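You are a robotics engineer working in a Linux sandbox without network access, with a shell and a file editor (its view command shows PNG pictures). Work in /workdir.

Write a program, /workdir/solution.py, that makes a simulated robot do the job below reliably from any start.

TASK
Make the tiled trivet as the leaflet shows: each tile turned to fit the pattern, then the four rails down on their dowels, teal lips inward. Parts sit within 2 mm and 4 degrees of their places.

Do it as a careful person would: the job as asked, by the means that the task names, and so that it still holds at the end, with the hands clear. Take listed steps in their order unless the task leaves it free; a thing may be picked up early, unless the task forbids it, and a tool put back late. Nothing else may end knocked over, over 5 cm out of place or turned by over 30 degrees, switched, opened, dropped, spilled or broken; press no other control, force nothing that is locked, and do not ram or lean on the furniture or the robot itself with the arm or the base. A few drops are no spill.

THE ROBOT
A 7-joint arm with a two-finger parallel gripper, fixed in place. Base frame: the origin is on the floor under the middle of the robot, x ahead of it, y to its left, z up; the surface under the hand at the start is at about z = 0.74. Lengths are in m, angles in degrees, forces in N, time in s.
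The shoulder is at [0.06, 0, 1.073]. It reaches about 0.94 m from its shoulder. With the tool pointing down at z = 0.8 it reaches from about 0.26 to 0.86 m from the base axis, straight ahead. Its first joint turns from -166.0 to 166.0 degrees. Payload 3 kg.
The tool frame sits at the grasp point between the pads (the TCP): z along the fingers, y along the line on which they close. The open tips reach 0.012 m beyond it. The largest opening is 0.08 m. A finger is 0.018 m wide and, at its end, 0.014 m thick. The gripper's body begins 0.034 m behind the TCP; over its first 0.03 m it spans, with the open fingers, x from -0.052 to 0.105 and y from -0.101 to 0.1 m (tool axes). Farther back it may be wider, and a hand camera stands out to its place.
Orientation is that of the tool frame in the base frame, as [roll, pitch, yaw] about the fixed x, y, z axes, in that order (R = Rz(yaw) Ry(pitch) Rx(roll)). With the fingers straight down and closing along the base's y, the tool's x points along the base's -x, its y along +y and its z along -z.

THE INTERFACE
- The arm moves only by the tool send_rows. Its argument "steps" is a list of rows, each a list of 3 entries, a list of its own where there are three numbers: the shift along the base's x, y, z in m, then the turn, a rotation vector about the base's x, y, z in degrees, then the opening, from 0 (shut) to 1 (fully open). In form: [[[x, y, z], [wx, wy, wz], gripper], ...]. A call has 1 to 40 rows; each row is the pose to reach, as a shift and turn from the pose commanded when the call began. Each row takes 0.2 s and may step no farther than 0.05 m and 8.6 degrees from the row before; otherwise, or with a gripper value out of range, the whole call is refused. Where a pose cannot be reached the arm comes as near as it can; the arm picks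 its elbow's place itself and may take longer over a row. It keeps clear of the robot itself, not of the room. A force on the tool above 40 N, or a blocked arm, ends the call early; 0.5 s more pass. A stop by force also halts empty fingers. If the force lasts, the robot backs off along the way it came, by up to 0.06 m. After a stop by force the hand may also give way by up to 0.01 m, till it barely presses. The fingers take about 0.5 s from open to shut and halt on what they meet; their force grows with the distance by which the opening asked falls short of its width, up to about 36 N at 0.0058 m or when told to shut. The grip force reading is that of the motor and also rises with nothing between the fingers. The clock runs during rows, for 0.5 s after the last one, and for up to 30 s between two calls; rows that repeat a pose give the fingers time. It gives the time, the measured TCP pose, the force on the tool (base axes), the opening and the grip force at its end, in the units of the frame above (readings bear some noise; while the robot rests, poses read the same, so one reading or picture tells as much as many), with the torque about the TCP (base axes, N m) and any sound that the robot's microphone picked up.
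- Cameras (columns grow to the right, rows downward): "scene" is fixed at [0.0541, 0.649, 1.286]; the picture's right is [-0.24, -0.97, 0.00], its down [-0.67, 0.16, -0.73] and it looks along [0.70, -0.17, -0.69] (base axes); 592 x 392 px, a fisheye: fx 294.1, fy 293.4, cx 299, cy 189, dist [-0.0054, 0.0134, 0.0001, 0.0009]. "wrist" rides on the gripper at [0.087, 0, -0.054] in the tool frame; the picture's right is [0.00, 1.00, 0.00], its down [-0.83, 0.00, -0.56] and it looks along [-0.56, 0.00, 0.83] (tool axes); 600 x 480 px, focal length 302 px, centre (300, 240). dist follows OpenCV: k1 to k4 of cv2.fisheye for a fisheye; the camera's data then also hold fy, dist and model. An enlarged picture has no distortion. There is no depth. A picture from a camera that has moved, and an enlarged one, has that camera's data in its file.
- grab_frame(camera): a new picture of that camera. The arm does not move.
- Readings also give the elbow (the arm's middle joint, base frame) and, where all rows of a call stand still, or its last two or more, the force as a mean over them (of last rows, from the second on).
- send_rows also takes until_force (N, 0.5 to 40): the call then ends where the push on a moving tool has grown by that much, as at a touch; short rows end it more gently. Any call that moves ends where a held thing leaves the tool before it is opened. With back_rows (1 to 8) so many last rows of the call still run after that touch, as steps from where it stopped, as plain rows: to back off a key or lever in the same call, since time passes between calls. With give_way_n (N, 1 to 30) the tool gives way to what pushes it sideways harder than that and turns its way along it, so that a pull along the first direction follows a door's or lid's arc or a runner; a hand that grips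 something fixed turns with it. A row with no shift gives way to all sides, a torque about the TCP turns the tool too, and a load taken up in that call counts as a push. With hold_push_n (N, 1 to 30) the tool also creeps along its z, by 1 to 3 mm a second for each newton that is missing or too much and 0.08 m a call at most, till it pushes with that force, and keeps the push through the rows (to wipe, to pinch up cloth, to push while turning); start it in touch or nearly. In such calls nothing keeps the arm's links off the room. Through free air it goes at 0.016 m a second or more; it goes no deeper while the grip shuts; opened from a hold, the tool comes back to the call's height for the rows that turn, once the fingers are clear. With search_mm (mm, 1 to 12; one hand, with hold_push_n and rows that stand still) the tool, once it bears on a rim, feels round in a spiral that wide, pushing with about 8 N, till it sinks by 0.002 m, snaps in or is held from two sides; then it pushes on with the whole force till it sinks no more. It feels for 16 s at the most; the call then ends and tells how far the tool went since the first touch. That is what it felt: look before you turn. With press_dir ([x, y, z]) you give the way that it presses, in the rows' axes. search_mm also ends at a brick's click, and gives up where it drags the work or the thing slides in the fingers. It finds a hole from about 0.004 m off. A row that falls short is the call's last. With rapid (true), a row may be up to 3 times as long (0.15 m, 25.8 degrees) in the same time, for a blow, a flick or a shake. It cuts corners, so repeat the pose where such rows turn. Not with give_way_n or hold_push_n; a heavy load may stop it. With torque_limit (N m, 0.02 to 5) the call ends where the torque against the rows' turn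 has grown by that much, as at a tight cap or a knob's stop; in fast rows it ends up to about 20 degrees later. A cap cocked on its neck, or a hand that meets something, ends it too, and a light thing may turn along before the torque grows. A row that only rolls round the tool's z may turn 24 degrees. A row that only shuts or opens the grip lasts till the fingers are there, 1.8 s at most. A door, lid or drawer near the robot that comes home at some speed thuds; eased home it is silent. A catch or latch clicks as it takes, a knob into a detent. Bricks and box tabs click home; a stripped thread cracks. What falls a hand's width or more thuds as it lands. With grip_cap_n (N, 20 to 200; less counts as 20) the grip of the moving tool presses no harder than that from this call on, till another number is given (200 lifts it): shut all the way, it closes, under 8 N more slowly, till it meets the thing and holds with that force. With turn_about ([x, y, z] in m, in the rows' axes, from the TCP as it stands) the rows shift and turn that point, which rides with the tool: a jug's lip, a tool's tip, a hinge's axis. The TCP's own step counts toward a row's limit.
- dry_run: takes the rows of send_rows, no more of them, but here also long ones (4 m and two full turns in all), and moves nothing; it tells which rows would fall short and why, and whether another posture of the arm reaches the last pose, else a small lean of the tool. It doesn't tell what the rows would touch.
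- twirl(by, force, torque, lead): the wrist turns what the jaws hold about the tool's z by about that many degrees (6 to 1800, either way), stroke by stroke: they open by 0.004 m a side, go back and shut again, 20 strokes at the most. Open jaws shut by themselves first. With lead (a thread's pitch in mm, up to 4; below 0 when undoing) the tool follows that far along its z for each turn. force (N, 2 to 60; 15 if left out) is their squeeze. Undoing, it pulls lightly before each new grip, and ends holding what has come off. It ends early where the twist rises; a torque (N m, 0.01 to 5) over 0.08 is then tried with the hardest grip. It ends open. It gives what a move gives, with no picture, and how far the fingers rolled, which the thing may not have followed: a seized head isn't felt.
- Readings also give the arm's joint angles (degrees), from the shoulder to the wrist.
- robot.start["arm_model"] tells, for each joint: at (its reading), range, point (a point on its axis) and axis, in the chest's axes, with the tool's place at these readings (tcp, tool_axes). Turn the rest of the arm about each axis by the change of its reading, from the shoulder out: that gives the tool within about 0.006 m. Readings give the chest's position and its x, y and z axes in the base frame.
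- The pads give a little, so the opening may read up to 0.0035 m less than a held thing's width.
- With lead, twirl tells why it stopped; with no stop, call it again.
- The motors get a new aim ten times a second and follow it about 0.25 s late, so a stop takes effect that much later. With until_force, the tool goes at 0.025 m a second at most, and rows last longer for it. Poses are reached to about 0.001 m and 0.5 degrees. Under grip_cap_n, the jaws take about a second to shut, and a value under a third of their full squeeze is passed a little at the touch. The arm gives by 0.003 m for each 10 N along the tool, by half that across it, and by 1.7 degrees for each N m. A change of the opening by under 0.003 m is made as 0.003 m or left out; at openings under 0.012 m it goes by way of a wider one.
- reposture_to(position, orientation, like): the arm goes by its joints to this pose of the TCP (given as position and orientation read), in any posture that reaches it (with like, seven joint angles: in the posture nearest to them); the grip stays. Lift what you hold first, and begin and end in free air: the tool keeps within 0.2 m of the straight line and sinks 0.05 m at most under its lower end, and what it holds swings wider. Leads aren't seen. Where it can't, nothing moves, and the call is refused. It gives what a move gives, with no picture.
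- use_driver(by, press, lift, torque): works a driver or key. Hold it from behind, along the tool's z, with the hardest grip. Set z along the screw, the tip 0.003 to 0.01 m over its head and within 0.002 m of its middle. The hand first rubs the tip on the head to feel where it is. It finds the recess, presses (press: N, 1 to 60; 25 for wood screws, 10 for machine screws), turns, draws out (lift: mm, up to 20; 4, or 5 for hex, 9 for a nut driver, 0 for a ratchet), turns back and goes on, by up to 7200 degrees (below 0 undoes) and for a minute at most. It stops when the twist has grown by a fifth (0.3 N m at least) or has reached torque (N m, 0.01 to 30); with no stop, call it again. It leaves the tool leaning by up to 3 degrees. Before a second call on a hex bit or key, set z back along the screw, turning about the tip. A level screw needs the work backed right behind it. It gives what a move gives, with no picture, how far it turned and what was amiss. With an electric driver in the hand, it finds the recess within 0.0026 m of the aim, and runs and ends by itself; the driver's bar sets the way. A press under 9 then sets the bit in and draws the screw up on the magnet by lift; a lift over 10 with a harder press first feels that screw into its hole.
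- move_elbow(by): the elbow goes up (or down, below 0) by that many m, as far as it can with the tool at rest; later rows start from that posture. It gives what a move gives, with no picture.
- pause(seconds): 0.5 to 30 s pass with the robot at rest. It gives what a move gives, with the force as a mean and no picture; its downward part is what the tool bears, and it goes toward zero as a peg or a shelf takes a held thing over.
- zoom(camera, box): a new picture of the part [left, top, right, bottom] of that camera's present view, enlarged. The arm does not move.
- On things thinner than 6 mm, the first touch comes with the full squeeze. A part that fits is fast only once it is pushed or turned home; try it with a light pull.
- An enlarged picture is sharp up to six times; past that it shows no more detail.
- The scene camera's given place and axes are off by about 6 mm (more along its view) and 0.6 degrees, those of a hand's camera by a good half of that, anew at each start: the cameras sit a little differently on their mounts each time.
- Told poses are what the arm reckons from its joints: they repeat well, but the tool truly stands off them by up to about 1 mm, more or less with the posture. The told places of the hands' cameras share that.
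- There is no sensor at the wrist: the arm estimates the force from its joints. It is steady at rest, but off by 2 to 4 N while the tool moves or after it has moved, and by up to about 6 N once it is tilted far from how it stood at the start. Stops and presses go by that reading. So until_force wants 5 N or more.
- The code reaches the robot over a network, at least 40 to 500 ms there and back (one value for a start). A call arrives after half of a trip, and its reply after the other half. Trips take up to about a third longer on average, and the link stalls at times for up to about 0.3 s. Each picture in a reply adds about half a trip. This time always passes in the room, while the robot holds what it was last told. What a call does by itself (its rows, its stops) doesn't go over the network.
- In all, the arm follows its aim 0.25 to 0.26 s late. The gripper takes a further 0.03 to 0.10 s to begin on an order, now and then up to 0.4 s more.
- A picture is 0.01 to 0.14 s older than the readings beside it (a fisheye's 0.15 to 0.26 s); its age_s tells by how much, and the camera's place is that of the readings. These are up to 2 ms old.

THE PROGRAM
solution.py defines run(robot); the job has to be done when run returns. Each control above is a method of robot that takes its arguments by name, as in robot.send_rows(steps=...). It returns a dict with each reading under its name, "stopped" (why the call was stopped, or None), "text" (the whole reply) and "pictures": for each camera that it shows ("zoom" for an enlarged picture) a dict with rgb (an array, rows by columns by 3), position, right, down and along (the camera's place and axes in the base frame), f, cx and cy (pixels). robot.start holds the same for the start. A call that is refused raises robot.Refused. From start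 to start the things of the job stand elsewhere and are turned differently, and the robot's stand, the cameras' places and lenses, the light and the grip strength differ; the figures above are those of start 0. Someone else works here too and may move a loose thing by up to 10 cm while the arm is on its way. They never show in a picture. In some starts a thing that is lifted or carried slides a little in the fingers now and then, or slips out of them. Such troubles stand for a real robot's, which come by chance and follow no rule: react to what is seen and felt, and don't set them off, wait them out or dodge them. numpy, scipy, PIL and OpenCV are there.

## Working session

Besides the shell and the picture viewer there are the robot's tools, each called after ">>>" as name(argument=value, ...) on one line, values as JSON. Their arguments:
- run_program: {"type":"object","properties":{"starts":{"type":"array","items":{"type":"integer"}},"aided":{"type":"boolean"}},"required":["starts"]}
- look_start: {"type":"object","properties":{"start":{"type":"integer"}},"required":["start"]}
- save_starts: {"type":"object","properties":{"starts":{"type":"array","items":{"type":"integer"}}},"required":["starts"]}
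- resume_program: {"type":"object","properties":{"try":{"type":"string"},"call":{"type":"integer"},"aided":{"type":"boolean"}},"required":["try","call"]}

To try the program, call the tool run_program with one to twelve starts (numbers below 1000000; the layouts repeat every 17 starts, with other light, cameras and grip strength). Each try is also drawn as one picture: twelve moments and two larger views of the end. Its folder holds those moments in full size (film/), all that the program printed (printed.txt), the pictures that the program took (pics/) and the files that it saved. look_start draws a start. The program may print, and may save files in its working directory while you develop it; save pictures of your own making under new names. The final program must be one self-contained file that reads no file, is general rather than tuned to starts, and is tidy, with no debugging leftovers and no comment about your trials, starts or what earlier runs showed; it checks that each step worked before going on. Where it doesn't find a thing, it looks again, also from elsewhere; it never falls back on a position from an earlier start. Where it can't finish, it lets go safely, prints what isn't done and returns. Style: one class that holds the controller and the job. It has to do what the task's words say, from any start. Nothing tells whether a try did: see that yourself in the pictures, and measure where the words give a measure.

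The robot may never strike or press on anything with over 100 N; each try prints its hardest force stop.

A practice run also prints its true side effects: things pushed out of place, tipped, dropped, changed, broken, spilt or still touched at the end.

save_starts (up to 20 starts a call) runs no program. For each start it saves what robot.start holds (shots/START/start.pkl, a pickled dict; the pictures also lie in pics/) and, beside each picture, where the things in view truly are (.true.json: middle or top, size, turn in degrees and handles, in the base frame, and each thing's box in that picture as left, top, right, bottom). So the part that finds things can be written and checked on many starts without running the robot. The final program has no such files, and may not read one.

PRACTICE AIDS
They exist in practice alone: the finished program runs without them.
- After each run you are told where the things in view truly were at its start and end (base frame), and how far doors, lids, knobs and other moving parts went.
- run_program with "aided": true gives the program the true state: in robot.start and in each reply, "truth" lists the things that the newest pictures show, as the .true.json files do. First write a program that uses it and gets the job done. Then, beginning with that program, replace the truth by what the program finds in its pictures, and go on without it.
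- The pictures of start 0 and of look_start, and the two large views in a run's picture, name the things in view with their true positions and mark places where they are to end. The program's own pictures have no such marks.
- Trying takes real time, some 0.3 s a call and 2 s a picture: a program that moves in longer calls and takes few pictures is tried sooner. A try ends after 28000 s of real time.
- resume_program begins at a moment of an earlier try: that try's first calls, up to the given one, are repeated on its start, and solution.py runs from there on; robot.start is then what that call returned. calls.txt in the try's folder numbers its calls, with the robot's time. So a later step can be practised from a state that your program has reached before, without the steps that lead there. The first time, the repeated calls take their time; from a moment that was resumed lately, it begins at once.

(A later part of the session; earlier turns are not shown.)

```bash
cd /workdir && cat dev/03_vision.py
```

```text
# ---------------------------------------------------------------- seeing

def told_camera(picture):
    T = pose(picture["position"])
    T[:3, :3] = Rotation.from_matrix(np.column_stack([picture[k] for k in ("right", "down", "along")])).as_matrix()
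    return T


def make_view(picture, mount_error):
    rgb = cv2.GaussianBlur(picture["rgb"].astype(np.float32), (0, 0), 0.7)
    told = told_camera(picture)
    return SimpleNamespace(rgb=rgb, told=told, camera=told @ twist(mount_error), f=picture["f"],
                           centre=np.array([picture["cx"], picture["cy"]]) - 0.5,
                           hidden=np.zeros(rgb.shape[:2], np.uint8))


def project(view, points):
    local = (np.asarray(points) - view.camera[:3, 3]) @ view.camera[:3, :3]
    return local[..., :2] / np.maximum(local[..., 2:], 1e-3) * view.f + view.centre


def onto_level(view, pixels, height):
    """Where the lines of sight through these pixels meet a level plane."""
    pixels = np.atleast_2d(pixels)
    rays = np.column_stack([(pixels - view.centre) / view.f, np.ones(len(pixels))]) @ view.camera[:3, :3].T
    eye = view.camera[:3, 3]
    return eye + rays * ((height - eye[2]) / np.minimum(rays[:, 2:], -1e-3))


def hide(view, points):
    """Marks the part of the picture that a convex body covers."""
    ahead = points[(points - view.camera[:3, 3]) @ view.camera[:3, 2] > 0.01]
    if len(ahead) > 2:
        cv2.fillConvexPoly(view.hidden, cv2.convexHull(project(view, ahead).astype(np.int32)), 1)


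def behind(view, bodies):
    """A copy of the view in which these bodies are hidden too."""
    view = SimpleNamespace(**{**vars(view), "hidden": view.hidden.copy()})
    for points in bodies:
        hide(view, points)
    return view


def in_sight(view, points, border=3):
    pixels = project(view, points)
    rows, columns = view.hidden.shape
    inside = (pixels >= border).all(-1) & (pixels[..., 0] < columns - border) & (pixels[..., 1] < rows - border)
    index = np.where(inside[..., None], pixels, 0).astype(int)
    return inside & (view.hidden[index[..., 1], index[..., 0]] == 0)


def from_above(view, height, step, around=None, reach=0.6):
    """The picture laid out on a level plane; columns run along x and rows along y."""
    middle = onto_level(view, np.array(view.hidden.shape[::-1]) / 2, height)[0] if around is None else around
    marks = np.arange(-reach, reach, step)
    x, y = np.meshgrid(middle[0] + marks, middle[1] + marks)
    points = np.dstack([x, y, np.full_like(x, height)])
    seen = in_sight(view, points)
    if not seen.any():
        return None
    rows, columns = np.flatnonzero(seen.any(1)), np.flatnonzero(seen.any(0))
    part = np.s_[rows[0]:rows[-1] + 1, columns[0]:columns[-1] + 1]
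    pixels = project(view, points[part]).astype(np.float32)
    spread = 0.4 * view.f * step / max(view.camera[2, 3] - height, 0.05)
    rgb = cv2.GaussianBlur(view.rgb, (0, 0), spread) if spread > 0.6 else view.rgb
    rgb = cv2.remap(rgb, pixels[..., 0], pixels[..., 1], cv2.INTER_LINEAR, borderMode=cv2.BORDER_REPLICATE)
    return SimpleNamespace(rgb=rgb, seen=seen[part], points=points[part], step=step)


def best_matches(plan, kinds, radius, yaws, least):
    """The places where one of the drawings correlates with the plan, best first, as lists of (kind, pose)."""
    half = int(radius / plan.step)
    mask = round_mask(half)

    def spread(picture, kernel):
        return cv2.filter2D(picture, -1, kernel, borderType=cv2.BORDER_REPLICATE)

    rgb = plan.rgb - 128
    power = (spread(rgb * rgb, mask) - spread(rgb, mask) ** 2 / mask.sum()).sum(2)
    norm = np.sqrt(np.maximum(power, 0) + 30 * mask.sum())
    channels = cv2.split(rgb)
    scores = np.array([[sum(map(spread, channels, template(kind, half, plan.step, yaw))) / norm for yaw in yaws]
                       for kind in kinds])
    best = scores.max((0, 1)) * plan.seen
    peaks = np.argwhere((best > least) & (best >= cv2.dilate(best, mask.astype(np.uint8))))
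    return [[(kinds[k], pose(plan.points[row, column], yaws[scores[k, :, row, column].argmax()]))
             for k in np.argsort(-scores[:, :, row, column].max(1))]
            for row, column in sorted(peaks, key=lambda peak: -best[tuple(peak)])]


def find_edges(view, model, T, window):
    """Looks for each edge sample within window (m) of where the pose puts it."""
    points = carry(T, model[:, 0:3])
    eye = view.camera[:3, 3] - points
    usable = in_sight(view, points) & ((model[:, 9:12] @ T[:3, :3].T * eye).sum(1) > 0)
    model, points, eye = model[usable], points[usable], eye[usable]
    normals = model[:, 3:6] @ T[:3, :3].T
    pixels = project(view, points)
    heading = project(view, points + np.cross(T[:3, 2], normals) * 1e-4) - pixels
    across = heading[:, ::-1] * [1, -1] / np.maximum(np.linalg.norm(heading, axis=1, keepdims=True), 1e-12)
    across *= np.sign(((project(view, points + normals * 1e-4) - pixels) * across).sum(1))[:, None]
    found = SimpleNamespace(model=model, across=across, pixels=pixels, good=np.zeros(len(model), bool),
                            scale=np.linalg.norm(eye, axis=1) / view.f)
    if not len(model):
        return found
    width = max(window / np.median(found.scale), 1.5)
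    offsets = np.arange(-np.ceil(width) - 1, np.ceil(width) + 1.25, 0.5)
    spots = pixels[:, None] + across[:, None] * offsets[:, None]
    profile = np.dstack([map_coordinates(view.rgb[..., c], [spots[..., 1], spots[..., 0]], order=1, mode="nearest")
                         for c in range(3)])
    change = profile[:, 2:] - profile[:, :-2]
    step = model[:, None, 6:9] / np.maximum(np.linalg.norm(model[:, None, 6:9], axis=2, keepdims=True), 1)
    size = np.linalg.norm(change, axis=2)
    strength = np.where(step.any(2), (change * step).sum(2), size)
    left, mid, right = strength[:, :-2], strength[:, 1:-1], strength[:, 2:]
    peak = (mid >= left) & (mid > right) & (mid > 2.5) & (mid > 0.6 * size[:, 1:-1])
    best = (peak * mid * np.exp(-(offsets[2:-2] / width) ** 2)).argmax(1)
    pick = np.arange(len(model)), best
    fine = 0.25 * (right[pick] - left[pick]) / np.maximum(2 * mid[pick] - left[pick] - right[pick], 1e-6)
    found.good, found.strength = peak[pick], mid[pick]
    found.pixels = pixels + across * np.where(found.good, offsets[2:-2][best] + fine, 0)[:, None]
    return found


def misses(view, found, T, bloom):
    """How many pixels the found edges lie off the model, where bright areas spill over by BLOOM + bloom."""
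    off = ((project(view, carry(T, found.model[:, :3])) - found.pixels) * found.across).sum(1)
    return off - (BLOOM + bloom) * found.model[:, 6:9].sum(1) / 420


def fit(view, model, start, shift=(0.02, 0.02, 0.02), turn=(20, 20, 20), windows=(4, 2.5, 1.5, 1, 0.7)):
    """Fits an edge model to a picture; shift and turn tell how far it may be off along its own axes.

    Of the model's edges, share is in sight; of those, score was found in place, and support with good contrast.
    The place is uncertain by doubt.
    """
    leeway = np.concatenate([shift, np.radians(turn), [0.3]])
    x = np.zeros(7)
    for window in windows:
        found = find_edges(view, model, start @ twist(x), window * MM)
        if found.good.sum() < 15:
            return SimpleNamespace(T=start, score=0.0, support=0.0, share=0.0, doubt=np.inf)
        tolerance = max(0.3 * window * MM / np.median(found.scale), 0.5)
        for _ in range(3):
            off = misses(view, found, start @ twist(x), x[6])
            slopes = np.column_stack([(misses(view, found, start @ twist(x + d), x[6] + d[6]) - off) / 1e-6
                                      for d in np.eye(7) * 1e-6])
            weight = found.good / (1 + (off / tolerance) ** 2) ** 2 / (2 * tolerance) ** 2
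            stiffness = slopes.T @ (slopes * weight[:, None]) + np.diag(leeway ** -2)
            x = x - np.linalg.solve(stiffness, slopes.T @ (weight * off) + x / leeway ** 2)
    T = start @ twist(x)
    close = found.good & (np.abs(misses(view, found, T, x[6])) < np.maximum(0.7, 0.3 * MM / found.scale))
    return SimpleNamespace(T=T, score=float(close.mean()), share=len(close) / len(model),
                           samples=found.model[:, :2], close=close,
                           support=float((close * np.minimum(found.strength / 15, 1)).mean()),
                           doubt=float(np.sqrt(np.diag(np.linalg.inv(stiffness))[:3].max())))


def fit_part(view, kind, start, holes=1):
    """The tile or rail that lies about at start, or None. A rail has to show so many of its holes."""
    turn = (4, 4, 20) if kind in TILES else (1, 1, 10)
    seen = fit(view, edges(kind), start, (0.02, 0.02, 0.003), turn, (5, 3.5, 2.5))
    seen = fit(view, edges(kind), seen.T, turn=(20, 20, 20) if kind in TILES else (4, 10, 10),
               windows=(3, 2, 1.5, 1, 0.7))
    if kind in RAILS and 0.5 < seen.score < 0.9:
        rolled = fit(view, edges(kind), seen.T, turn=(20, 10, 10), windows=(2, 1.5, 1, 0.7))
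        seen = rolled if rolled.score > seen.score + 0.07 else seen
    if seen.score < (0.8 if kind in TILES else 0.6) or seen.share < 0.4 or not near(start, seen.T, 0.03, 35):
        return None
    if kind in RAILS:
        rims = [seen.close[np.linalg.norm(seen.samples - (side * RAILS[kind].hole, 0), axis=1) < 6 * MM]
                for side in (-1, 1)]
        rates = [rim.mean() for rim in rims if len(rim) > 20]
        if len(rates) < holes or max(rates) < 0.6 or min(rates) < (0.5 if holes == 2 else 0.3):
            return None
    return SimpleNamespace(kind=kind, T=seen.T, score=seen.score, doubt=seen.doubt)


def find_tiles(view, height, around, reach):
    plan = from_above(view, height, 2.5 * MM, around, reach)
    tiles = []
    for guesses in best_matches(plan, TILES, 22 * MM, range(0, 360, 10), 0.5)[:20] if plan else []:
        tiles.append(next(filter(None, (fit_part(view, *guess) for guess in guesses[:2])), None))
    return list(filter(None, tiles))


def teal_strips(plan):
    """The two ends of each straight teal strip in a plan, also where strips touch."""
    red, green, blue = cv2.split(plan.rgb)
    teal = ((np.minimum(green, blue) - red) > 0.2 * green + 4) & plan.seen
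    count, labels, stats, _ = cv2.connectedComponentsWithStats(teal.astype(np.uint8))
    normals = np.array([(*polar(1, angle), 0) for angle in range(180)])
    for label in np.flatnonzero(stats[1:count, cv2.CC_STAT_AREA] > 200) + 1:
        blob = rest = plan.points[labels == label]
        for _ in range(4):
            bands = np.round(normals @ (rest - rest[0]).T / (5 * MM)).astype(int)
            band = max((row == np.bincount(row - row.min()).argmax() + row.min() for row in bands), key=np.sum)
            strip = rest[band]
            for _ in range(3):
                middle = strip.mean(0)
                axes = np.linalg.svd(strip - middle, full_matrices=False)[2]
                strip = blob[np.abs((blob - middle) @ axes[1]) < 4.5 * MM]
            length = (strip - middle) @ axes[0]
            if np.ptp(length) > 0.1:
                yield middle + np.outer([length.min(), length.max()], axes[0])
            rest = rest[np.abs((rest - middle) @ axes[1]) > 6 * MM]
            if len(rest) < 200 or np.ptp(length) < 0.06:
                break


def rail_guesses(view, ends, rise, lean):
    """The kinds and poses of rails whose lip may show between these ends; rise and lean tip them off the level."""
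    eye = view.camera[:3, 3]
    for (kind, rail), flip in product(RAILS.items(), (1, -1)):
        first, last = eye + (ends[::flip] - eye) * (1 + np.outer([-rise, rise], rail.lip / (ends[0, 2] - eye[2])))
        along, seen = unit(last - first), np.linalg.norm(last - first) / 2
        spare = rail.lip - seen
        middles = [eye + ((first + last) / 2 - eye) * rail.lip / seen]
        middles += [first + along * rail.lip, last - along * rail.lip] if 3 * MM < abs(spare) < 0.03 else []
        for middle in middles:
            if -0.03 < middle[2] - ends[0, 2] < 0.045:
                T = pose(middle, bearing(along)) @ turned((0, -np.degrees(np.arcsin(along[2])), 0))
                yield kind, T @ turned((lean, 0, 0)) @ pose((0, -15.5 * MM, 0))


def find_rails(view, height, around, reach, tipped):
    """The rails in a view; those that are tipped far off the level only if asked for."""
    plan = from_above(view, height, MM, around, reach)
    rails = []
    for ends in teal_strips(plan) if plan else []:
        fits = []
        for rise, lean in [(0, 0)] + tipped * [(0.2, 0), (-0.2, 0), (0, 25), (0, -25), (0, 50), (0, -50)]:
            if not any(seen.score > 0.9 for seen in fits):
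                fits += filter(None, (fit_part(view, *guess, holes=2) for guess in rail_guesses(view, ends, rise, lean)))
        rails += sorted((seen for seen in fits if seen.score > 0.8), key=lambda seen: seen.score)[-1:]
    return rails


def same_part(one, other):
    """Whether two sightings lie too close together to be of two parts."""
    doubt = max(one.doubt, other.doubt)
    if one.kind == other.kind and near(one.T, other.T, 3 * MM + 3 * doubt, 6):
        return True
    low, high = part_box(other.kind)
    core = part_points(one.kind) * [0.6, 0.6, 0] + part_box(one.kind)[0][2] / 2 * UP
    return clearance(carry(one.T, core), [block(other.T, low - doubt * UP, high + doubt * UP)]) < 0


def fit_bare_board(view, start, places=(np.eye(4),)):
    """The bare board, from a start that is off by up to half a pocket, or by that from one of the places; or None."""
    def best(starts, windows):
        fits = [fit(view, edges("grid"), T, (0.02, 0.02, 0.01), (0.5, 0.5, 10), windows) for T in starts]
        return max(fits, key=lambda seen: seen.support * seen.share ** 0.3).T

    ribs = best([start @ pose((*polar(0.018, angle), 0)) for angle in (45, 135, 225, 315)], (24, 16, 10, 6, 3))
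    ribs = best([ribs @ place for place in places], (4, 3, 2, 1.5))
    seen = fit(view, edges("board"), ribs, (0.02, 0.02, 0.01), (1, 1, 5), (3, 2, 1.2, 0.8))
    return seen if seen.support > 0.7 else None


def find_bare_board(view, height):
    """The fit of the bare board anywhere in the view, or None."""
    plan = from_above(view, height, 5 * MM)
    pockets = [pose((i * PITCH, j * PITCH, 0)) for i in (-1, 0, 1) for j in (-1, 0, 1)]
    pockets += [pose((i * PITCH, j * PITCH, 0), 90) for i in (-0.5, 0.5) for j in (-0.5, 0.5)]
    for (_, start), in best_matches(plan, ["board"], 0.14, range(0, 180, 3), 0.3)[:3] if plan else []:
        seen = fit_bare_board(view, start, pockets)
        if seen and seen.share > 0.2:
            seen.T = levelled(seen.T)
            return seen
    return None


def stand_faces():
    half = SHEET_WIDTH / 2
    return [carry(sheet_of(np.eye(4)), lattice((0, -half, 0), (0, half, SHEET_LENGTH), 0.05)),
            lattice((-STAND_DEPTH, -half, 0), (0, half, 0), 0.05)]


def leaflet_likeness(views, places, yaw, spacing):
    """How well the leaflet's print correlates with the views, summed over them, for a stand at each of the places."""
    points, white = leaflet_print(spacing)
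    turn, total = pose(yaw=yaw), np.zeros(len(places))
    for view in views:
        facing = (view.camera[:3, 3] - places) @ sheet_of(turn)[:3, 0] > 0.05
        if facing.any():
            pixels = project(view, carry(turn, points) + places[facing, None]).astype(np.float32)
            shade = cv2.remap(view.whiteness, pixels, None, cv2.INTER_LINEAR, borderValue=np.nan)
            seen = np.isfinite(shade)
            count = seen.sum(1, keepdims=True) + 1e-6
            shade, drawn = [(part - part.sum(1, keepdims=True) / count) * seen
                            for part in (np.nan_to_num(shade), white * seen)]
            total[facing] += (shade * drawn).sum(1) / np.sqrt(((shade ** 2).sum(1) + 50 * count[:, 0]) * len(white) / 4)
    return total


def find_stand(views, board):
    """The pose of the leaflet's stand, which faces the board, or None."""
    def misfit(x):
        return -leaflet_likeness(views, np.array([[x[0], x[1], table]]), 200 * x[2], 6 * MM)[0]

    for view in views:
        view.whiteness = np.where(view.hidden, np.float32(np.nan), cv2.GaussianBlur(view.rgb.min(2), (0, 0), 1.5))
    table, starts = board[2, 3] - BOARD_THICK, []
    for yaw in range(0, 360, 6):
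        places = carry(pose((*board[:2, 3], table), yaw), lattice((-0.6, -0.7, 0), (-0.1, 0.7, 0), 0.02))
        likeness = leaflet_likeness(views, places, yaw, 0.026)
        starts += [(likeness[k], np.append(places[k, :2], yaw / 200)) for k in np.argsort(likeness)[-3:]]
    fits = [minimize(misfit, x, method="Nelder-Mead",
                     options=dict(initial_simplex=x + 0.01 * np.eye(4, 3), xatol=0.3 * MM, fatol=0.002))
            for _, x in sorted(starts, key=lambda start: -start[0])[:12]]
    best = min(fits, key=lambda result: result.fun)
    find_stand.info = best.fun, min([f.fun for f in fits if np.abs(f.x - best.x).max() > .02] + [0])
    return pose((*best.x[:2], table), 200 * best.x[2]) if best.fun < -0.5 else None


def calibrate(views, board):
    """The camera's error on its mount and the board's pose from views of the board; None if they don't agree.

    The views can't tell a higher camera from a higher board, so the board's height is taken as it is given.
    """
    def board_at(x):
        return pose(board[:3, 3] + (x[6], x[7], 0), yaw_of(board) + np.degrees(x[8]))

    def residuals(x):
        for view, _ in sightings:
            view.camera = view.told @ twist(x[:6])
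        return np.concatenate([misses(view, found, board_at(x), x[9])[found.good] for view, found in sightings])

    fits = [(view, fit_bare_board(view, board)) for view in views]
    sightings = [(view, find_edges(view, edges("board"), seen.T, 0.8 * MM)) for view, seen in fits if seen]
    if len(sightings) < 4:
        return None
    x = least_squares(residuals, np.zeros(10), x_scale=[1e-3] * 9 + [1], loss="soft_l1", f_scale=0.5).x
    return (x[:6], board_at(x)) if np.percentile(np.abs(residuals(x)), 70) < 0.6 else None
```

```bash
cd /workdir && cat dev/04_plan.py dev/debug.py dev/build.py dev/lib.py tmp/d7.py tmp/ed.py
```

```text
# ---------------------------------------------------------------- the robot's own shape

def read_arm(reading):
    model = reading["arm_model"]
    points = np.array(model["point"]) + reading["chest position"]
    tool = pose(np.add(model["tcp"], reading["chest position"]))
    tool[:3, :3] = Rotation.from_matrix(np.transpose(model["tool_axes"])).as_matrix()
    return SimpleNamespace(zero=np.array(model["at"]), limits=np.array(model["range"]), points=points, tool=tool,
                           axes=np.array([unit(axis) for axis in model["axis"]] + [tool[:3, 0]]), shoulder=points[0])


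def bends(axes):
    """The angle at each joint, between the axes before and after it."""
    chain = np.vstack([[1.0, 0.0, 0.0], axes])
    before, about, after = chain[:-2], chain[1:-1], chain[2:]
    return np.degrees(np.arctan2((np.cross(before, after) * about).sum(1), (before * after).sum(1)))


def posture_at(arm, joints):
    """The arm at these joint angles. Swivel is the elbow's lean, spare the least way of any joint to its limit."""
    T, axes, points = np.eye(4), np.empty((7, 3)), np.empty((7, 3))
    for joint, turn in enumerate(np.radians(joints - arm.zero)):
        axes[joint], points[joint] = T[:3, :3] @ arm.axes[joint], carry(T, arm.points[joint])
        T[:3, :3] = cv2.Rodrigues(axes[joint] * turn)[0] @ T[:3, :3]
        T[:3, 3] = points[joint] - T[:3, :3] @ arm.points[joint]
    elbow, wrist = points[3] - arm.shoulder, points[5] - arm.shoulder
    side = unit([-wrist[1], wrist[0], 0.0])
    return SimpleNamespace(joints=joints, axes=axes, points=points, tool=T @ arm.tool, stretch=np.linalg.norm(wrist),
                           swivel=bearing([elbow @ np.cross(unit(wrist), side), elbow @ side]),
                           spare=np.minimum(joints - arm.limits[:, 0], arm.limits[:, 1] - joints).min())


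def postures_along(arm, posture, way):
    """The postures in which the arm follows the poses, turning its joints as little as it can; None if it can't."""
    postures = []
    for T in way:
        for _ in range(3):
            slopes = np.hstack([np.cross(posture.axes, posture.tool[:3, 3] - posture.points), posture.axes]).T
            error = np.append((T - posture.tool)[:3, 3], np.radians(turn_between(posture.tool, T)))
            posture = posture_at(arm, posture.joints + np.degrees(np.linalg.pinv(slopes) @ error))
        if posture.spare < 3 or posture.stretch > LONGEST_STRETCH + 2 * MM or not near(posture.tool, T, MM, 0.5):
            return None
        postures.append(posture)
    return postures


def posture_for(arm, T, swing=0.0):
    """The posture that holds the tool at T, the wrist swung by an angle about the tool's axis; None if out of reach."""
    along = T[:3, 2]
    head = T[:3, 3] - WRIST_HEIGHT * along
    side = unit(np.cross(along, head - arm.shoulder))
    out = np.cross(side, along) * np.cos(np.radians(swing)) + side * np.sin(np.radians(swing))
    wrist = head - WRIST_OFFSET * out
    stretch = np.linalg.norm(wrist - arm.shoulder)
    if not SHORTEST_STRETCH < stretch < LONGEST_STRETCH:
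        return None
    line, hinge = (wrist - arm.shoulder) / stretch, np.cross(out, along)
    upper, fore = np.hypot(UPPER_ARM, ELBOW_OFFSET), np.hypot(FOREARM, ELBOW_OFFSET)
    rise = np.arccos((upper ** 2 + stretch ** 2 - fore ** 2) / (2 * upper * stretch))
    fall = np.arcsin(np.sin(rise) * upper / fore) + np.arctan2(ELBOW_OFFSET, FOREARM)
    across = hinge - line * (hinge @ line)
    share = (hinge @ line) / np.tan(fall) / np.linalg.norm(across)
    if abs(share) > 1:
        return None
    lift = share * unit(across) + np.sqrt(1 - share ** 2) * np.cross(line, unit(across))
    rise += np.arctan2(ELBOW_OFFSET, UPPER_ARM)
    upper_axis, fore_axis = np.cos(rise) * line + np.sin(rise) * lift, np.cos(fall) * line - np.sin(fall) * lift
    axes = np.array([UP, unit(np.cross(UP, upper_axis)), upper_axis, np.cross(lift, line), fore_axis, hinge, along,
                     T[:3, 0]])
    middle = arm.limits.mean(1)
    return posture_at(arm, middle + wrap(arm.zero + bends(axes) - bends(arm.axes) - middle))


def link_balls(arm, posture):
    """The middles of balls of LINK_RADIUS that fill the arm's links."""
    upper, hinge, fore, wrist_hinge, along = posture.axes[2:]
    elbow, wrist = posture.points[[3, 5]]
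    knuckle = elbow + np.outer([-1, 0, 1], hinge) * LINK_RADIUS
    balls = [knuckle + share * (end - knuckle) for share in np.linspace(0, 1, 4)
             for end in (arm.shoulder + 0.22 * upper, wrist - 0.28 * fore)]
    return np.vstack(balls + [
        wrist - np.outer([0, 0.07, 0.14, 0.21], fore),
        wrist - np.outer([0, 0.05, 0.1, 0.15], fore) + np.outer([0.07, 0.07, 0.06, 0.05], wrist_hinge),
        wrist + WRIST_OFFSET * np.cross(along, wrist_hinge) + np.outer([0, 0.04, 0.08], along)])


def block(T, low, high):
    return SimpleNamespace(T=T, low=np.array(low, float), high=np.array(high, float))


def clearance(points, blocks):
    """The least distance from any of the points to any of the blocks; below zero inside one."""
    least = np.inf
    for body in blocks:
        local = (points - body.T[:3, 3]) @ body.T[:3, :3]
        beyond = np.maximum(body.low - local, local - body.high)
        least = min(least, (np.linalg.norm(np.maximum(beyond, 0), axis=1) + np.minimum(beyond.max(1), 0)).min())
    return least


@lru_cache(None)
def finger_points(opening):
    inner = opening / 2
    tip = lattice((-FINGER_HALF, inner, 0), (FINGER_HALF, inner + FINGER_THICK, TIP), 6 * MM)
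    root = lattice((-0.011, inner, -0.034), (0.011, inner + 0.028, -0.028), 0.012)
    return [np.vstack([tip, root]) * [1, side, 1] for side in (1, -1)]


@lru_cache(None)
def body_points():
    """The gripper's body and the camera."""
    return np.vstack([lattice((-0.044, -0.101, -0.034), (0.036, 0.101, -0.034), 0.017),
                      lattice((-0.052, -0.101, -0.1), (0.036, 0.101, -0.045), 0.03),
                      lattice((0.07, -0.022, -0.042), (0.105, 0.022, -0.042), 0.02),
                      lattice((0.05, -0.022, -0.09), (0.118, 0.022, -0.06), 0.025)])


@lru_cache(None)
def grips(kind):
    """The ways to hold a part, as (cost, tool pose in the part's frame), cheapest first."""
    low, high = part_box(kind)
    sides, offsets, far = (((0, 90, 180, 270), (0, 7, -7, 12, -12, 16, -16, 19), 14) if kind in TILES
                           else ((0, 180), (0, 25, -25, 50, -50), 40))
    ways = []
    for side, offset, tilt, roll in product(sides, offsets, (0, 10, -10, 20, 30, 35, 40, 45), (0, 4, -4)):
        depth = GRIP_DEPTH + 3 * MM * min(abs(tilt) / 30, 1)
        height = np.dot(polar(1, abs(tilt)), (TIP, FINGER_HALF)) - depth
        grip = pose((0, (low[1] + high[1]) / 2, height), side) @ turned((roll, 0, 0))
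        ways.append((abs(tilt) / 8 + (offset / far) ** 2 + 1.5 * abs(roll), grip @ hand((offset * MM, 0, 0), 0, tilt)))
    return sorted(ways, key=lambda way: way[0])


def viewpoint(target, distance, yaw, tilt):
    """The tool pose from which the camera looks at the target."""
    T = hand(np.zeros(3), yaw, tilt)
    return moved_to(T, target - carry(T, CAMERA_PLACE + distance * CAMERA_AXIS))


def shortfall(value, wanted):
    """0 where a margin is as wide as wanted, up to 1 where it is gone."""
    return max(0.0, 1 - value / wanted)




# ---- development only
import time, pickle, traceback
np.set_printoptions(suppress=True, linewidth=200)
def desc(T):
    e=Rotation.from_matrix(T[:3,:3]).as_euler('xyz',degrees=True)
    return '(%.1f %.1f %.1f | %.1f %.1f %.2f)'%(*(T[:3,3]*1e3),*e)
def tdesc(T): return '(%.1f %.1f %.1f | y%.0f s%.0f)'%(*(T[:3,3]*1e3),yaw_of(T),slope_of(T))
LOG=open('log.txt','w');STATES=[]
def log(*a): print(*a,file=LOG,flush=True)
_print=print
def print(*a,**k):
    _print(*a,**k)
    if 'file' not in k: log('>>>',*a)
class Spy:
    def __init__(s,r): s.r=r;s.start=r.start;s.Refused=r.Refused;s.n=0
    def __getattr__(s,name):
        def call(**k):
            s.n+=1
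            try: rep=getattr(s.r,name)(**k)
            except s.r.Refused as e: log('   #%d REFUSED'%s.n,name,e);raise
            extra=''
            if 'time' not in rep: log('   #%d %s'%(s.n,name));return rep
            if name=='send_rows': extra='n%d d%s w%s g%.2f %s'%(len(k['steps']),np.round(np.array(k['steps'][-1][0])*1e3,1),np.round(k['steps'][-1][1],1),k['steps'][-1][2],{a:b for a,b in k.items() if a!='steps'} or '')
            snd=[l for l in rep['text'].split('\n') if 'sound' in l or 'hear' in l or 'click' in l or 'thud' in l]
            log('   #%d t%.0f %s %s -> %s q%s F%s w%.4f %s %s'%(s.n,rep['time'],name,extra,np.round(np.array(rep['position'])*1e3,1),np.round(rep['joint angles']).astype(int),rep['ft_force'],rep['grip_width'],(rep['stopped'] or '')[:110],snd or ''))
            return rep
        return call
def wrapm(name,after):
    f=getattr(TrivetMaker,name)
    def g(self,*a,**k):
        t=time.process_time();r=f(self,*a,**k);log(name,after(self,r,*a,**k),'cpu %.1f'%(time.process_time()-t));return r
    setattr(TrivetMaker,name,g)
def parts(s): return '; '.join('%s%s d%.2f'%(p.kind[:2],desc(p.T),p.doubt*1e3) for p in s.loose)
wrapm('survey',lambda s,r:(desc(s.board),s.stand is not None and desc(s.stand)))
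wrapm('calibrate_camera',lambda s,r:(np.round(s.mount[:3]*1e3,2),np.round(np.degrees(s.mount[3:]),2),desc(s.board)))
wrapm('find_parts',lambda s,r:(s.stand is not None and desc(s.stand),parts(s),[(desc(m.T),m.high) for m in s.mats]))
wrapm('take_stock',lambda s,r,*a:(len(s.loose),len(r)))
wrapm('choose',lambda s,r,seat:r and (r.part.kind,desc(r.part.T),'grip',tdesc(r.grip),'cost %.1f q %s'%(r.cost,np.round(r.posture.joints))))
wrapm('take',lambda s,r,plan,seat:(desc(plan.part.T),'grip',desc(s.held.grip)))
wrapm('measure_grip',lambda s,r,v:(r,desc(s.held.grip)))
wrapm('measure_board',lambda s,r,v:(r,desc(s.board)))
wrapm('sits_well',lambda s,r,seat,T:(r,desc(np.linalg.inv(s.board@seat.place)@T)))
wrapm('press',lambda s,r,*a:r)
wrapm('free_spot',lambda s,r:tdesc(r))
wrapm('review',lambda s,r:r)
wrapm('find_board',lambda s,r:(r,desc(s.board)))
_cal=calibrate
def calibrate(v,b):
    r=_cal(v,b);log('calibrate',r and (np.round(r[0][:3]*1e3,2),np.round(np.degrees(r[0][3:]),2),desc(r[1])));return r
_fit=fit
def fit(view,model,start,*a,**k):
    r=_fit(view,model,start,*a,**k)
    if len(a)>1 and a[0][2]==.7*MM: log('   boardfit score %.2f support %.2f n %d doubt %.2f'%(r.score,r.support,r.share*len(model),r.doubt*1e3))
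    return r
_rel=TrivetMaker.release
def release(s):
    if s.board is not None:
        P=np.linalg.inv(s.board)@s.tool@np.linalg.inv(s.held.grip);seat=min(s.seats,key=lambda q:gap(q.place,P));log('release at',desc(np.linalg.inv(seat.place)@P))
    _rel(s)
TrivetMaker.release=release
_look=TrivetMaker.look
def look(s):
    v=_look(s);STATES.append(dict(n=s.robot.n,state=pickle.dumps({k:x for k,x in vars(s).items() if k not in('robot','wide_views','reading')}),reading={k:x for k,x in s.reading.items() if k!='pictures'}));return v
TrivetMaker.look=look
_note=TrivetMaker.note
def note(s,reading,*a):
    _note(s,reading,*a)
    if getattr(s,'stand',None) is not None:
        p=s.posture();r=s.arm_room(p);h=clearance(carry(s.tool,s.hand_points()),s.leaflet_blocks())
        if min(r,h)<.025: log('   ROOM arm %.0f hand %.0f'%(r*1e3,h*1e3))
TrivetMaker.note=note
wrapm('go_by_joints',lambda s,r,g,p,w:(tdesc(g),np.round(p.joints),w))
wrapm('drag',lambda s,r,p:(desc(p.T),parts(s)))
wrapm('nudge',lambda s,r,*a:r)
def run(robot):
    m=TrivetMaker(Spy(robot))
    try: m.make()
    except Exception: log(traceback.format_exc());raise
    else:
        try:
            m.opening=FULL_OPENING
            for v in m.views_of(m.board[:3,3],0.36,1): pass
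        except Exception: log(traceback.format_exc())
    finally: pickle.dump(STATES,open('states.pkl','wb'));log('cpu total',time.process_time())
import glob,sys
s=''.join(open(f).read() for f in sorted(glob.glob('/workdir/dev/0[1-5]_*.py')))
for f in sys.argv[1:]: s+=open(f).read()
open('/workdir/solution.py','w').write(s)
import glob,pickle,json,time,sys
exec(''.join(open(f).read() for f in sorted(glob.glob('/workdir/dev/0[1-5]_*.py'))))
np.set_printoptions(suppress=True,linewidth=200)
def loadpic(f):
    p=json.load(open(f[:-4]+'.json')); p['rgb']=cv2.imread(f)[:,:,::-1].copy(); return p
def desc(T): 
    e=Rotation.from_matrix(T[:3,:3]).as_euler('xyz',degrees=True)
    return '(%.1f %.1f %.1f) rp %.1f %.1f yaw %.2f'%(*(T[:3,3]*1e3),*e)
def draw(view,items,sc=1):
    im=view.rgb[:,:,::-1].clip(0,255).astype(np.uint8).copy();im[view.hidden>0]//=2
    im=cv2.resize(im,None,fx=sc,fy=sc,interpolation=cv2.INTER_CUBIC)
    for k,T in items:
        f=find_edges(view,edges(k) if isinstance(k,str) else k,T,.7*MM)
        for u,g in zip(project(view,carry(T,f.model[:,:3])),f.good): cv2.circle(im,tuple(np.round(((u+.5)*sc-.5)).astype(int)),0 if sc<2 else 1,(0,255,0) if g else (0,0,255),-1)
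    return im
def toolof(st):
    T=pose(st['position']);T[:3,:3]=Rotation.from_euler('xyz',st['orientation'],degrees=True).as_matrix();return T
def fing(v,p):
    st=p['state'];T=toolof(st)
    for f in finger_points(round(st['grip_width'],3)): hide(v,carry(T,f))
    return v
def states(run):
    S=pickle.load(open('/workdir/runs/%s/states.pkl'%run,'rb'))
    return {s['n']:s for s in S}
def maker(run,n):
    s=states(run)[n];m=TrivetMaker.__new__(TrivetMaker);vars(m).update(pickle.loads(s['state']));m.reading=s['reading'];m.wide_views=[];m.aim=m.tool
    p=loadpic(picof(run,n))
    class R:
        def grab_frame(s,camera): return dict(pictures=dict(wrist=p))
    m.robot=R();return m,m.look()
def picof(run,n):
    ns=list(states(run));fs=sorted(glob.glob('/workdir/runs/%s/pics/*_wrist.png'%run),key=lambda f:int(f.split('/')[-1].split('_')[0]))
    return fs[len(fs)-len(ns)+ns.index(n)]
def show(run,ns,cols=2,sc=1):
    import subprocess
    subprocess.run(['python','/workdir/tmp/mm.py','/workdir/tmp/o.png',str(cols),str(sc)]+[picof(run,n) for n in ns])
exec(open('/workdir/dev/lib.py').read())
from multiprocessing import Pool
cv2.setNumThreads(1)
W=pickle.load(open('/workdir/tmp/wide.pkl','rb'))
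W['016_start2']['stand']=W['015_start2']['stand'];del W['015_start2']
def job(run):
    rng=np.random.default_rng(int(run.split('start')[1]));d=W[run];s=run[4:]
    for k in range(2):
        views=[SimpleNamespace(**vars(v)) for v in d['views']]
        g,gam,cast,sat=(1,1,1,1) if k==0 else (rng.uniform(.65,1.35),rng.uniform(.8,1.2),1+rng.uniform(-.07,.07,3),rng.uniform(.75,1.2))
        for v in views:
            x=255*(v.rgb/255)**gam*g*cast;x=x.mean(2,keepdims=True)+(x-x.mean(2,keepdims=True))*sat;v.rgb=x.clip(0,255).astype(np.float32)
            v.camera=v.told@twist(d['mount']*(k==0))
        find_stand.info=(0,0);T=find_stand(views,d['board'])
        s+=' | '+('NONE' if T is None else '%4.0f %4.0f %5.1f'%(*(np.linalg.inv(d['stand'])@T)[:2,3]*1e3,wrap(yaw_of(T)-yaw_of(d['stand']))))+' %.2f %.2f'%find_stand.info
    return s
with Pool(2) as P:
    for s in P.map(job,list(W)): print(s)
V='/workdir/dev/03_vision.py';J='/workdir/dev/05_job.py';H='/workdir/dev/01_head.py';M='/workdir/dev/02_models.py';P='/workdir/dev/04_plan.py';D='/workdir/dev/debug.py'
def sub(p,a,b,c=1):
    s=open(p).read();assert a in s,(p,a);assert c==0 or s.count(a)==1,('many',a);open(p,'w').write(s.replace(a,b))
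def between(p,a,b,new):
    s=open(p).read();i=s.index(a);j=s.index(b,i+1);open(p,'w').write(s[:i]+new+s[j:])
```

```bash
cd /workdir && sed -n 1,430p dev/05_job.py
```

```text
class TrivetMaker:
    """Drives the robot through the job. A step that doesn't work raises RuntimeError and is planned afresh."""

    def __init__(self, robot):
        self.robot = robot
        self.arm = read_arm(robot.start)
        self.note(robot.start)
        self.camera_to_tool = np.linalg.inv(told_camera(robot.start["pictures"]["wrist"])) @ self.tool
        self.opening = FULL_OPENING
        self.mount = np.zeros(6)
        self.table = TABLE_HEIGHT
        self.board = None
        self.stand = None
        self.wide_views = []
        self.mats = []
        self.loose = []
        self.vacated = []
        self.failed_grasps = []
        self.held = None
        self.seats = [SimpleNamespace(kind=kind, place=place, taken=None) for kind, place in leaflet_steps()]

    # ------------------------------------------------------------ the job

    def make(self):
        try:
            self.survey()
            self.calibrate_camera()
            self.find_parts()
            for kinds in (TILES, RAILS):
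                self.complete([seat for seat in self.seats if seat.kind in kinds])
            print("The trivet is made.")
        except (RuntimeError, self.robot.Refused) as trouble:
            print(f"Stopped: {trouble}. Not in place:",
                  ", ".join(seat.kind for seat in self.seats if seat.taken is None) or "nothing known")
        self.finish()

    def complete(self, seats):
        for _ in range(3):
            for seat in seats:
                self.fill(seat)
            if self.review():
                return
        raise RuntimeError("parts keep leaving their places")

    def fill(self, seat):
        setbacks = 0
        for _ in range(20):
            if seat.taken is not None or setbacks >= 10:
                break
            try:
                self.work_on(seat)
            except (RuntimeError, self.robot.Refused) as trouble:
                print(f"{seat.kind}: {trouble}")
                setbacks += 1
                self.recover()
        if seat.taken is None:
            raise RuntimeError(f"a {seat.kind} could not be put in its place")

    def work_on(self, seat):
        """Takes the next step toward filling a seat."""
        if self.held is None:
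            stray = next((part for part in self.loose if self.nearly_in(seat, part)), None)
            if stray and (self.sits_well(seat, stray.T) or not self.plan_grasp(stray, seat)):
                self.loose = without(self.loose, [stray])
                self.opening = FULL_OPENING / 2
                self.go(raised(self.fingertip_pose(stray.T[:3, 3]), HOVER))
                self.check_seat(seat)
                return
            plan = self.choose(seat)
            if plan is None:
                self.drag(self.wanted(seat)[0])
                return
            self.take(plan, seat)
        if self.held.kind == seat.kind and not self.lying_in(seat) and self.plan_release(self.held.grip, seat):
            self.put(seat)
        else:
            self.set_aside()

    def recover(self):
        """Gets the hand free of the table and looks for whatever has gone astray."""
        try:
            if self.held is not None and not self.gripping():
                self.held = None
                self.set_fingers(FULL_OPENING)
            self.rise()
            if self.held is None:
                self.search(self.tool[:3, 3])
        except (RuntimeError, self.robot.Refused) as trouble:
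            print(f"While recovering: {trouble}")

    def finish(self):
        """Lets go of what is held and takes the hand away."""
        if self.held is not None and self.gripping():
            try:
                self.set_aside()
            except (RuntimeError, self.robot.Refused):
                self.feel_down(raised(self.tool, -self.headroom(self.tool) - BOARD_THICK - CARRY_HEIGHT))
                self.release()
        self.held = None
        self.follow(glide(self.tool, self.lifted(self.tool, 0.1)))
        self.set_fingers(FULL_OPENING)

    # ------------------------------------------------------------ moving

    def note(self, reading, expected=None):
        self.reading = reading
        T = pose(reading["position"])
        T[:3, :3] = Rotation.from_euler("xyz", reading["orientation"], degrees=True).as_matrix()
        self.note_pose(T, expected)

    def note_pose(self, T, expected):
        """The arm scatters a little about its aim, from which the next rows count; so small misses count by half."""
        self.tool = self.aim = T
        if expected is not None and near(T, expected, 1.2 * MM, 0.8):
            self.aim = moved_to(turned(turn_between(T, expected) / 2) @ T, (T + expected)[:3, 3] / 2)

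    def follow(self, poses, **options):
        """Sends the tool through the poses; False if it was stopped or fell short."""
        while poses:
            turns = np.array([turn_between(self.aim, T) for T in poses[:39]])
            count = int(np.cumprod(np.linalg.norm(turns, axis=1) < 165).sum())
            rows = [[(T[:3, 3] - self.aim[:3, 3]).tolist(), turn.tolist(), self.opening / FULL_OPENING]
                    for T, turn in zip(poses[:count], turns)]
            self.note(self.robot.send_rows(steps=rows + rows[-1:], **options), poses[count - 1])
            if self.reading["stopped"] or not near(self.tool, poses[count - 1], 0.008, 1.0 + 2.0 * (count == len(poses))):
                return False
            poses = poses[count:]
        return True

    def require(self, arrived):
        if self.held is not None and not self.gripping():
            raise RuntimeError(f"the {self.held.kind} slipped out of the fingers")
        if not arrived:
            raise RuntimeError(f"the arm didn't get through ({self.reading['stopped'] or 'it fell short'})")

    def go(self, goal, planned=None):
        """Takes the tool to a goal, from where the arm can move straight on into the planned posture."""
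        planned = planned or self.best_posture(goal)
        if planned is None:
            raise RuntimeError("a place is out of reach")
        now = self.posture()
        wanted = np.clip(min(self.room(now), self.room(planned)) - 3 * MM, 0.0, 0.02)
        for way in self.ways_to(goal):
            postures = postures_along(self.arm, now, way + glide(goal, planned.tool))
            if (postures and self.strain(postures[-1]) < self.strain(planned) + 1
                    and all(self.room(posture) > wanted for posture in postures)):
                if self.follow(way) or self.reading["stopped"]:
                    return self.require(not self.reading["stopped"])
                break
        return self.go_by_joints(goal, planned, wanted)

    def go_by_joints(self, goal, planned, wanted):
        """Lifts the hand, turns the joints to the planned posture above the goal, and comes down to it."""
        for extra in (0.03, 0.08, 0.16, 0.3):
            self.rise(extra)
            above = self.lifted(goal, extra)
            ascent = postures_along(self.arm, planned, glide(planned.tool, above))
            if not ascent:
                continue
            start, end = self.posture().joints, ascent[-1].joints
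            sweep = [posture_at(self.arm, joints) for joints in np.linspace(start, end, 41)]
            if all(self.room(posture) > wanted and self.headroom(posture.tool) > 0 for posture in sweep):
                for joints in np.linspace(start, end, int(np.abs(end - start).max() / 80) + 2)[1:-1]:
                    self.reposture(posture_at(self.arm, joints).tool, joints)
                self.reposture(above, end)
                return self.require(near(above, goal, MM, 1) or self.follow(glide(self.tool, goal, 0.02)))
        raise RuntimeError("there is no free way to go")

    def reposture(self, T, like):
        angles = Rotation.from_matrix(T[:3, :3]).as_euler("xyz", degrees=True)
        self.note(self.robot.reposture_to(position=T[:3, 3].tolist(), orientation=angles.tolist(), like=like.tolist()))
        self.require(not self.reading["stopped"])

    def rise(self, extra=0.0):
        T = self.lifted(self.tool, extra)
        if T[2, 3] > self.tool[2, 3] + MM:
            self.require(self.follow(glide(self.tool, T, 0.02)) or not self.reading["stopped"])

    def settle(self, goal, within=0.4 * MM):
        """A short straight move, repeated until the arm reads the goal."""
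        for _ in range(3):
            if near(self.aim, goal, within, 0.3):
                return
            self.require(self.follow(glide(self.tool, goal, 0.015)))

    def feel_down(self, goal, force=TOUCH_FORCE):
        """Moves slowly toward the goal until the tool meets something; gives the way that was left."""
        self.follow(glide(self.tool, goal, 2 * MM), until_force=force)
        return self.tool[2, 3] - goal[2, 3]

    def set_fingers(self, opening):
        self.opening = min(opening, FULL_OPENING)
        self.note(self.robot.send_rows(steps=[[[0, 0, 0], [0, 0, 0], self.opening / FULL_OPENING]]), self.aim)

    def gripping(self):
        return self.reading["grip_width"] > 6 * MM

    def release(self):
        self.set_fingers(self.reading["grip_width"] + 2 * FINGER_ROOM)
        self.held = None

    def posture(self):
        return posture_at(self.arm, np.array(self.reading["joint angles"]))

    def azimuth(self, position):
        return bearing(position - self.arm.shoulder)

    def spin_to(self, goal):
        """The turn about the vertical that takes the tool to the goal within the range of the last joint."""
        middle = self.arm.limits[6].mean()
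        last_joint = middle + wrap(self.azimuth(goal[:3, 3]) - yaw_of(goal) - middle)
        rough = self.azimuth(goal[:3, 3]) - self.azimuth(self.tool[:3, 3]) - last_joint + self.reading["joint angles"][6]
        return rough + wrap(yaw_of(goal) - yaw_of(self.tool) - rough)

    def hand_points(self):
        """The hand and what it holds, in the tool's frame."""
        points = [body_points(), *finger_points(round(self.reading["grip_width"], 3))]
        if self.held is not None:
            points.append(carry(np.linalg.inv(self.held.grip), part_points(self.held.kind)))
        return np.vstack(points)

    def headroom(self, T):
        """How much higher the hand and its load are than they must be to pass over everything on the table."""
        return carry(T, self.hand_points())[:, 2].min() - self.table - BOARD_THICK - CARRY_HEIGHT

    def lifted(self, T, extra=0.0):
        return raised(T, max(0.0, extra - self.headroom(T)))

    def arm_room(self, posture):
        return clearance(link_balls(self.arm, posture), self.leaflet_blocks()) - LINK_RADIUS

    def room(self, posture):
        """How far the arm, the hand and its load keep from the leaflet."""
        return min(self.arm_room(posture), clearance(carry(posture.tool, self.hand_points()), self.leaflet_blocks()))

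    def ways_to(self, goal):
        """Ways to the goal, the plainest first: up, across with the turn made on the way or at one end, down."""
        spin = self.spin_to(goal)
        hubs = [None] if self.board is None else [None, self.board[:3, 3]]
        for extra, hub, early in product((0.0, 0.05), hubs, (None, True, False)):
            start, end = self.lifted(self.tool, extra), self.lifted(goal, extra)
            if hub is not None:
                position = np.array([hub[0], hub[1], max(start[2, 3], end[2, 3])])
            else:
                position = {None: (start + end)[:3, 3] / 2, True: start[:3, 3], False: end[:3, 3]}[early]
            if early is None:
                turning = glide(start, end, np.inf, spin)
                halfway = moved_to(turning[(len(turning) - 1) // 2], position)
                done = spin * ((len(turning) - 1) // 2 + 1) / len(turning)
            else:
                halfway, done = moved_to(end if early else start, position), spin * early
            across = glide(start, halfway, spin=done) + glide(halfway, end, spin=spin - done)
            way = glide(self.tool, start, 0.02) + [self.lifted(T) for T in across] + glide(end, goal, 0.02)
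            yield [T for before, T in zip([self.tool] + way, way) if not near(before, T, 0.05 * MM, 0.01)] or [goal]

    # ------------------------------------------------------------ what stands where

    def leaflet_blocks(self):
        if self.stand is None:
            return []
        return [block(sheet_of(self.stand), (-0.05, -SHEET_WIDTH / 2, 0), (0, SHEET_WIDTH / 2, SHEET_LENGTH)),
                block(self.stand, (-STAND_DEPTH, -SHEET_WIDTH / 2, 0), (0, SHEET_WIDTH / 2, 0.008))]

    def seated(self):
        return [SimpleNamespace(kind=seat.kind, T=self.board @ seat.taken, doubt=0.0)
                for seat in self.seats if seat.taken is not None]

    def blocks(self, around, apart=None):
        """The solid things within a hand's span of a pose."""
        dowels = [seat.place @ pose((side * RAILS[seat.kind].hole, 0, -RAIL_THICK))
                  for seat in self.seats if seat.kind in RAILS for side in (-1, 1)]
        berth = DOWEL_RADIUS + MM
        things = [block(self.board @ T, (-berth, -berth, 0), (berth, berth, DOWEL_HEIGHT + 3 * MM)) for T in dowels]
        things += [block(part.T, *part_box(part.kind)) for part in self.loose + self.seated() if part is not apart]
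        things += [block(self.board, (*-BOARD_HALF, -BOARD_THICK), (*BOARD_HALF, 0)),
                   block(self.board, (-2 * PITCH, -1.5 * PITCH, 0), (2 * PITCH, 1.5 * PITCH, RIB_HEIGHT)),
                   block(pose(self.table * UP), (-2, -2, -1), (2, 2, 0))]
        return [body for body in things if clearance(around[None, :3, 3], [body]) < 0.16] + self.leaflet_blocks()

    def lying_over(self, kind, T, depth):
        """The loose parts that reach into the shaft over a part's outline, which begins so deep under its top."""
        low, high = part_box(kind)
        shaft = [block(T, (*low[:2] + MM, -depth), (*high[:2] - MM, 0.05))]
        return [part for part in self.loose if part.T is not T and clearance(solid(part), shaft) < 0]

    def lying_in(self, seat):
        return self.lying_over(seat.kind, self.board @ seat.place, TILE_THICK - MM)

    def missing(self):
        """The kinds of which fewer lie about than are still needed."""
        have = [part.kind for part in self.loose + [self.held] if part is not None]
        need = [seat.kind for seat in self.seats if seat.taken is None]
        return {kind for kind in need if have.count(kind) < need.count(kind)}

    # ------------------------------------------------------------ looking

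    def look(self):
        view = make_view(self.robot.grab_frame(camera="wrist")["pictures"]["wrist"], self.mount)
        self.note_pose(view.told @ self.camera_to_tool, self.aim)
        for points in finger_points(round(self.reading["grip_width"], 3)):
            hide(view, carry(self.tool, points))
        return self.past_leaflet(view)

    def past_leaflet(self, view):
        return view if self.stand is None else behind(view, [carry(self.stand, face) for face in stand_faces()])

    def glances(self):
        """A view from where the hand is, then views with the hand turned, for glaze can mirror a lamp."""
        yield self.look()
        here = self.lifted(self.tool, 0.01)
        for yaw, tilt in ((35, 0), (-35, 0), (0, 20), (0, -15)):
            T = moved_to(pose(yaw=yaw) @ here @ turned((0, tilt, 0)), here[:3, 3])
            if self.comfortable(T):
                self.go(self.lifted(T))
                yield self.look()

    def comfortable(self, T):
        posture = posture_for(self.arm, T)
        return posture is not None and posture.spare > 10 and posture.stretch < 0.708 and self.room(posture) > 0.02

    def views_of(self, target, distance, count, tilts=(15, 0, 30, -15)):
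        """Views of a point from up to so many sides."""
        options = [viewpoint(target, distance, self.azimuth(target) + yaw, tilt)
                   for yaw in range(-90, 181, 45) for tilt in tilts]
        options = [T for T in options if self.comfortable(T)
                   and clearance(np.linspace(target, carry(T, CAMERA_PLACE), 12)[2:], self.leaflet_blocks()) > 0]
        for _ in range(count):
            if not options:
                return
            T = min(options, key=lambda T: abs(self.spin_to(T)) + abs(slope_of(T) - tilts[0]))
            self.go(T)
            yield self.look()
            options = [other for other in options if abs(wrap(yaw_of(other) - yaw_of(T))) > 60]

    def wide_view(self, azimuth, radius=0.40):
        self.go(hand((*(self.arm.shoulder[:2] + polar(radius, azimuth)), self.table + 0.51), azimuth, 12))
        return self.look()

    def survey(self):
        """Finds the board and the leaflet from high up."""
        self.require(self.follow(glide(self.tool, raised(self.tool, self.table + 0.51 - self.tool[2, 3]))))
        side = 1 if self.azimuth(self.tool[:3, 3]) > 0 else -1
        boards = []
        for azimuths, radius in (((45, 0, -45), 0.4), ((-90, -22, 22, 90), 0.5)):
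            views = [self.wide_view(side * azimuth, radius) for azimuth in azimuths]
            self.wide_views += views
            boards += filter(None, (find_bare_board(view, self.table + BOARD_THICK) for view in views))
            if boards:
                self.board = max(boards, key=lambda seen: seen.support * seen.share).T
                self.stand = find_stand(self.wide_views, self.board)
                if self.stand is not None:
                    return
        if not boards:
            raise RuntimeError("the board is nowhere to be seen")

    def calibrate_camera(self):
        """Learns how the camera sits from views of the board, and its height over the fingertips from a touch."""
        self.opening = 0.0
        for _ in range(3):
            if not self.find_board():
                continue
            middle = self.board[:3, 3]
            result = calibrate([*self.views_of(middle, 0.24, 4, (0,)), *self.views_of(middle, 0.16, 2, (0,))], self.board)
            if result:
                break
        else:
            raise RuntimeError("the board could not be measured")
        self.mount, board = result
        self.board = board
        self.table = board[2, 3] - BOARD_THICK
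        for x in (-0.5, 0.5, -1.5):
            touch = hand(carry(board, (x * PITCH, 0, TIP)), yaw_of(self.tool))
            self.go(raised(touch, 0.02))
            error = self.feel_down(raised(touch, -0.016)) - 0.016
            self.follow(glide(self.tool, raised(touch, 0.03)))
            if abs(error) < 0.014:
                self.mount[:3] += (touch @ np.linalg.inv(self.camera_to_tool))[2, :3] * error
                self.board = raised(board, error)
                self.table += error
                return
        raise RuntimeError("the board is not where the camera shows it")

    def find_parts(self):
        for view in self.wide_views:
            view.camera = view.told @ twist(self.mount)
        if self.stand is not None:
            again = find_stand(self.wide_views, self.board)
            self.stand = self.stand if again is None else again
        for view in self.wide_views:
            self.take_stock(self.past_leaflet(view), self.board[:3, 3], 0.7)
        for kinds in (RAILS, TILES):
            places = [part.T[:3, 3] for part in self.loose if part.kind in kinds]
            if places:
                middle = (np.min(places, axis=0) + np.max(places, axis=0)) / 2
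                for view in self.views_of(middle, 0.3, 1):
                    self.take_stock(view, middle, 0.3)
        self.search(self.tool[:3, 3])
        self.outline_mats()

    def outline_mats(self):
        """The mats show too faintly to be fitted; they are taken to reach a little past the parts that lie on them."""
        for kinds in (TILES, RAILS):
            points = [solid(part) for part in self.loose if part.kind in kinds and self.lies_on_mat(part)]
            if points:
                middle, size, yaw = cv2.minAreaRect(np.vstack(points)[:, :2].astype(np.float32))
                half = np.array(size) / 2 + 0.012
                self.mats.append(block(pose((*middle, self.table), yaw), (*-half, 0), (*half, MAT_THICK)))

    def lies_on_mat(self, part):
        return slope_of(part.T) == 0 and abs(solid(part)[:, 2].min() - self.table - MAT_THICK) < 4 * MM

    def search(self, around):
        """Looks for missing parts: near a place first, then all over the table."""
        if not self.missing():
            return
        self.opening = 0.0
        around = np.array([around[0], around[1], self.table + 0.02])
        wide = (self.wide_view(self.azimuth(self.board[:3, 3]) + turn, 0.5) for turn in (-40, 0, 40))
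        for views, reach in ((self.views_of(around, 0.3, 2), 0.3), (self.views_of(self.board[:3, 3], 0.3, 2), 0.3),
                             (wide, 0.7)):
            for view in views:
                self.measure_board(view)
                self.take_stock(view, None, reach)
                if not self.missing():
                    return

    def take_stock(self, view, around, reach, height=None):
        """Brings the list of loose parts up to date from a view, and gives those that the view shows."""
        height = self.table + 0.022 if height is None else height
        sightings = [fit_part(view, part.kind, part.T) for part in self.loose
```

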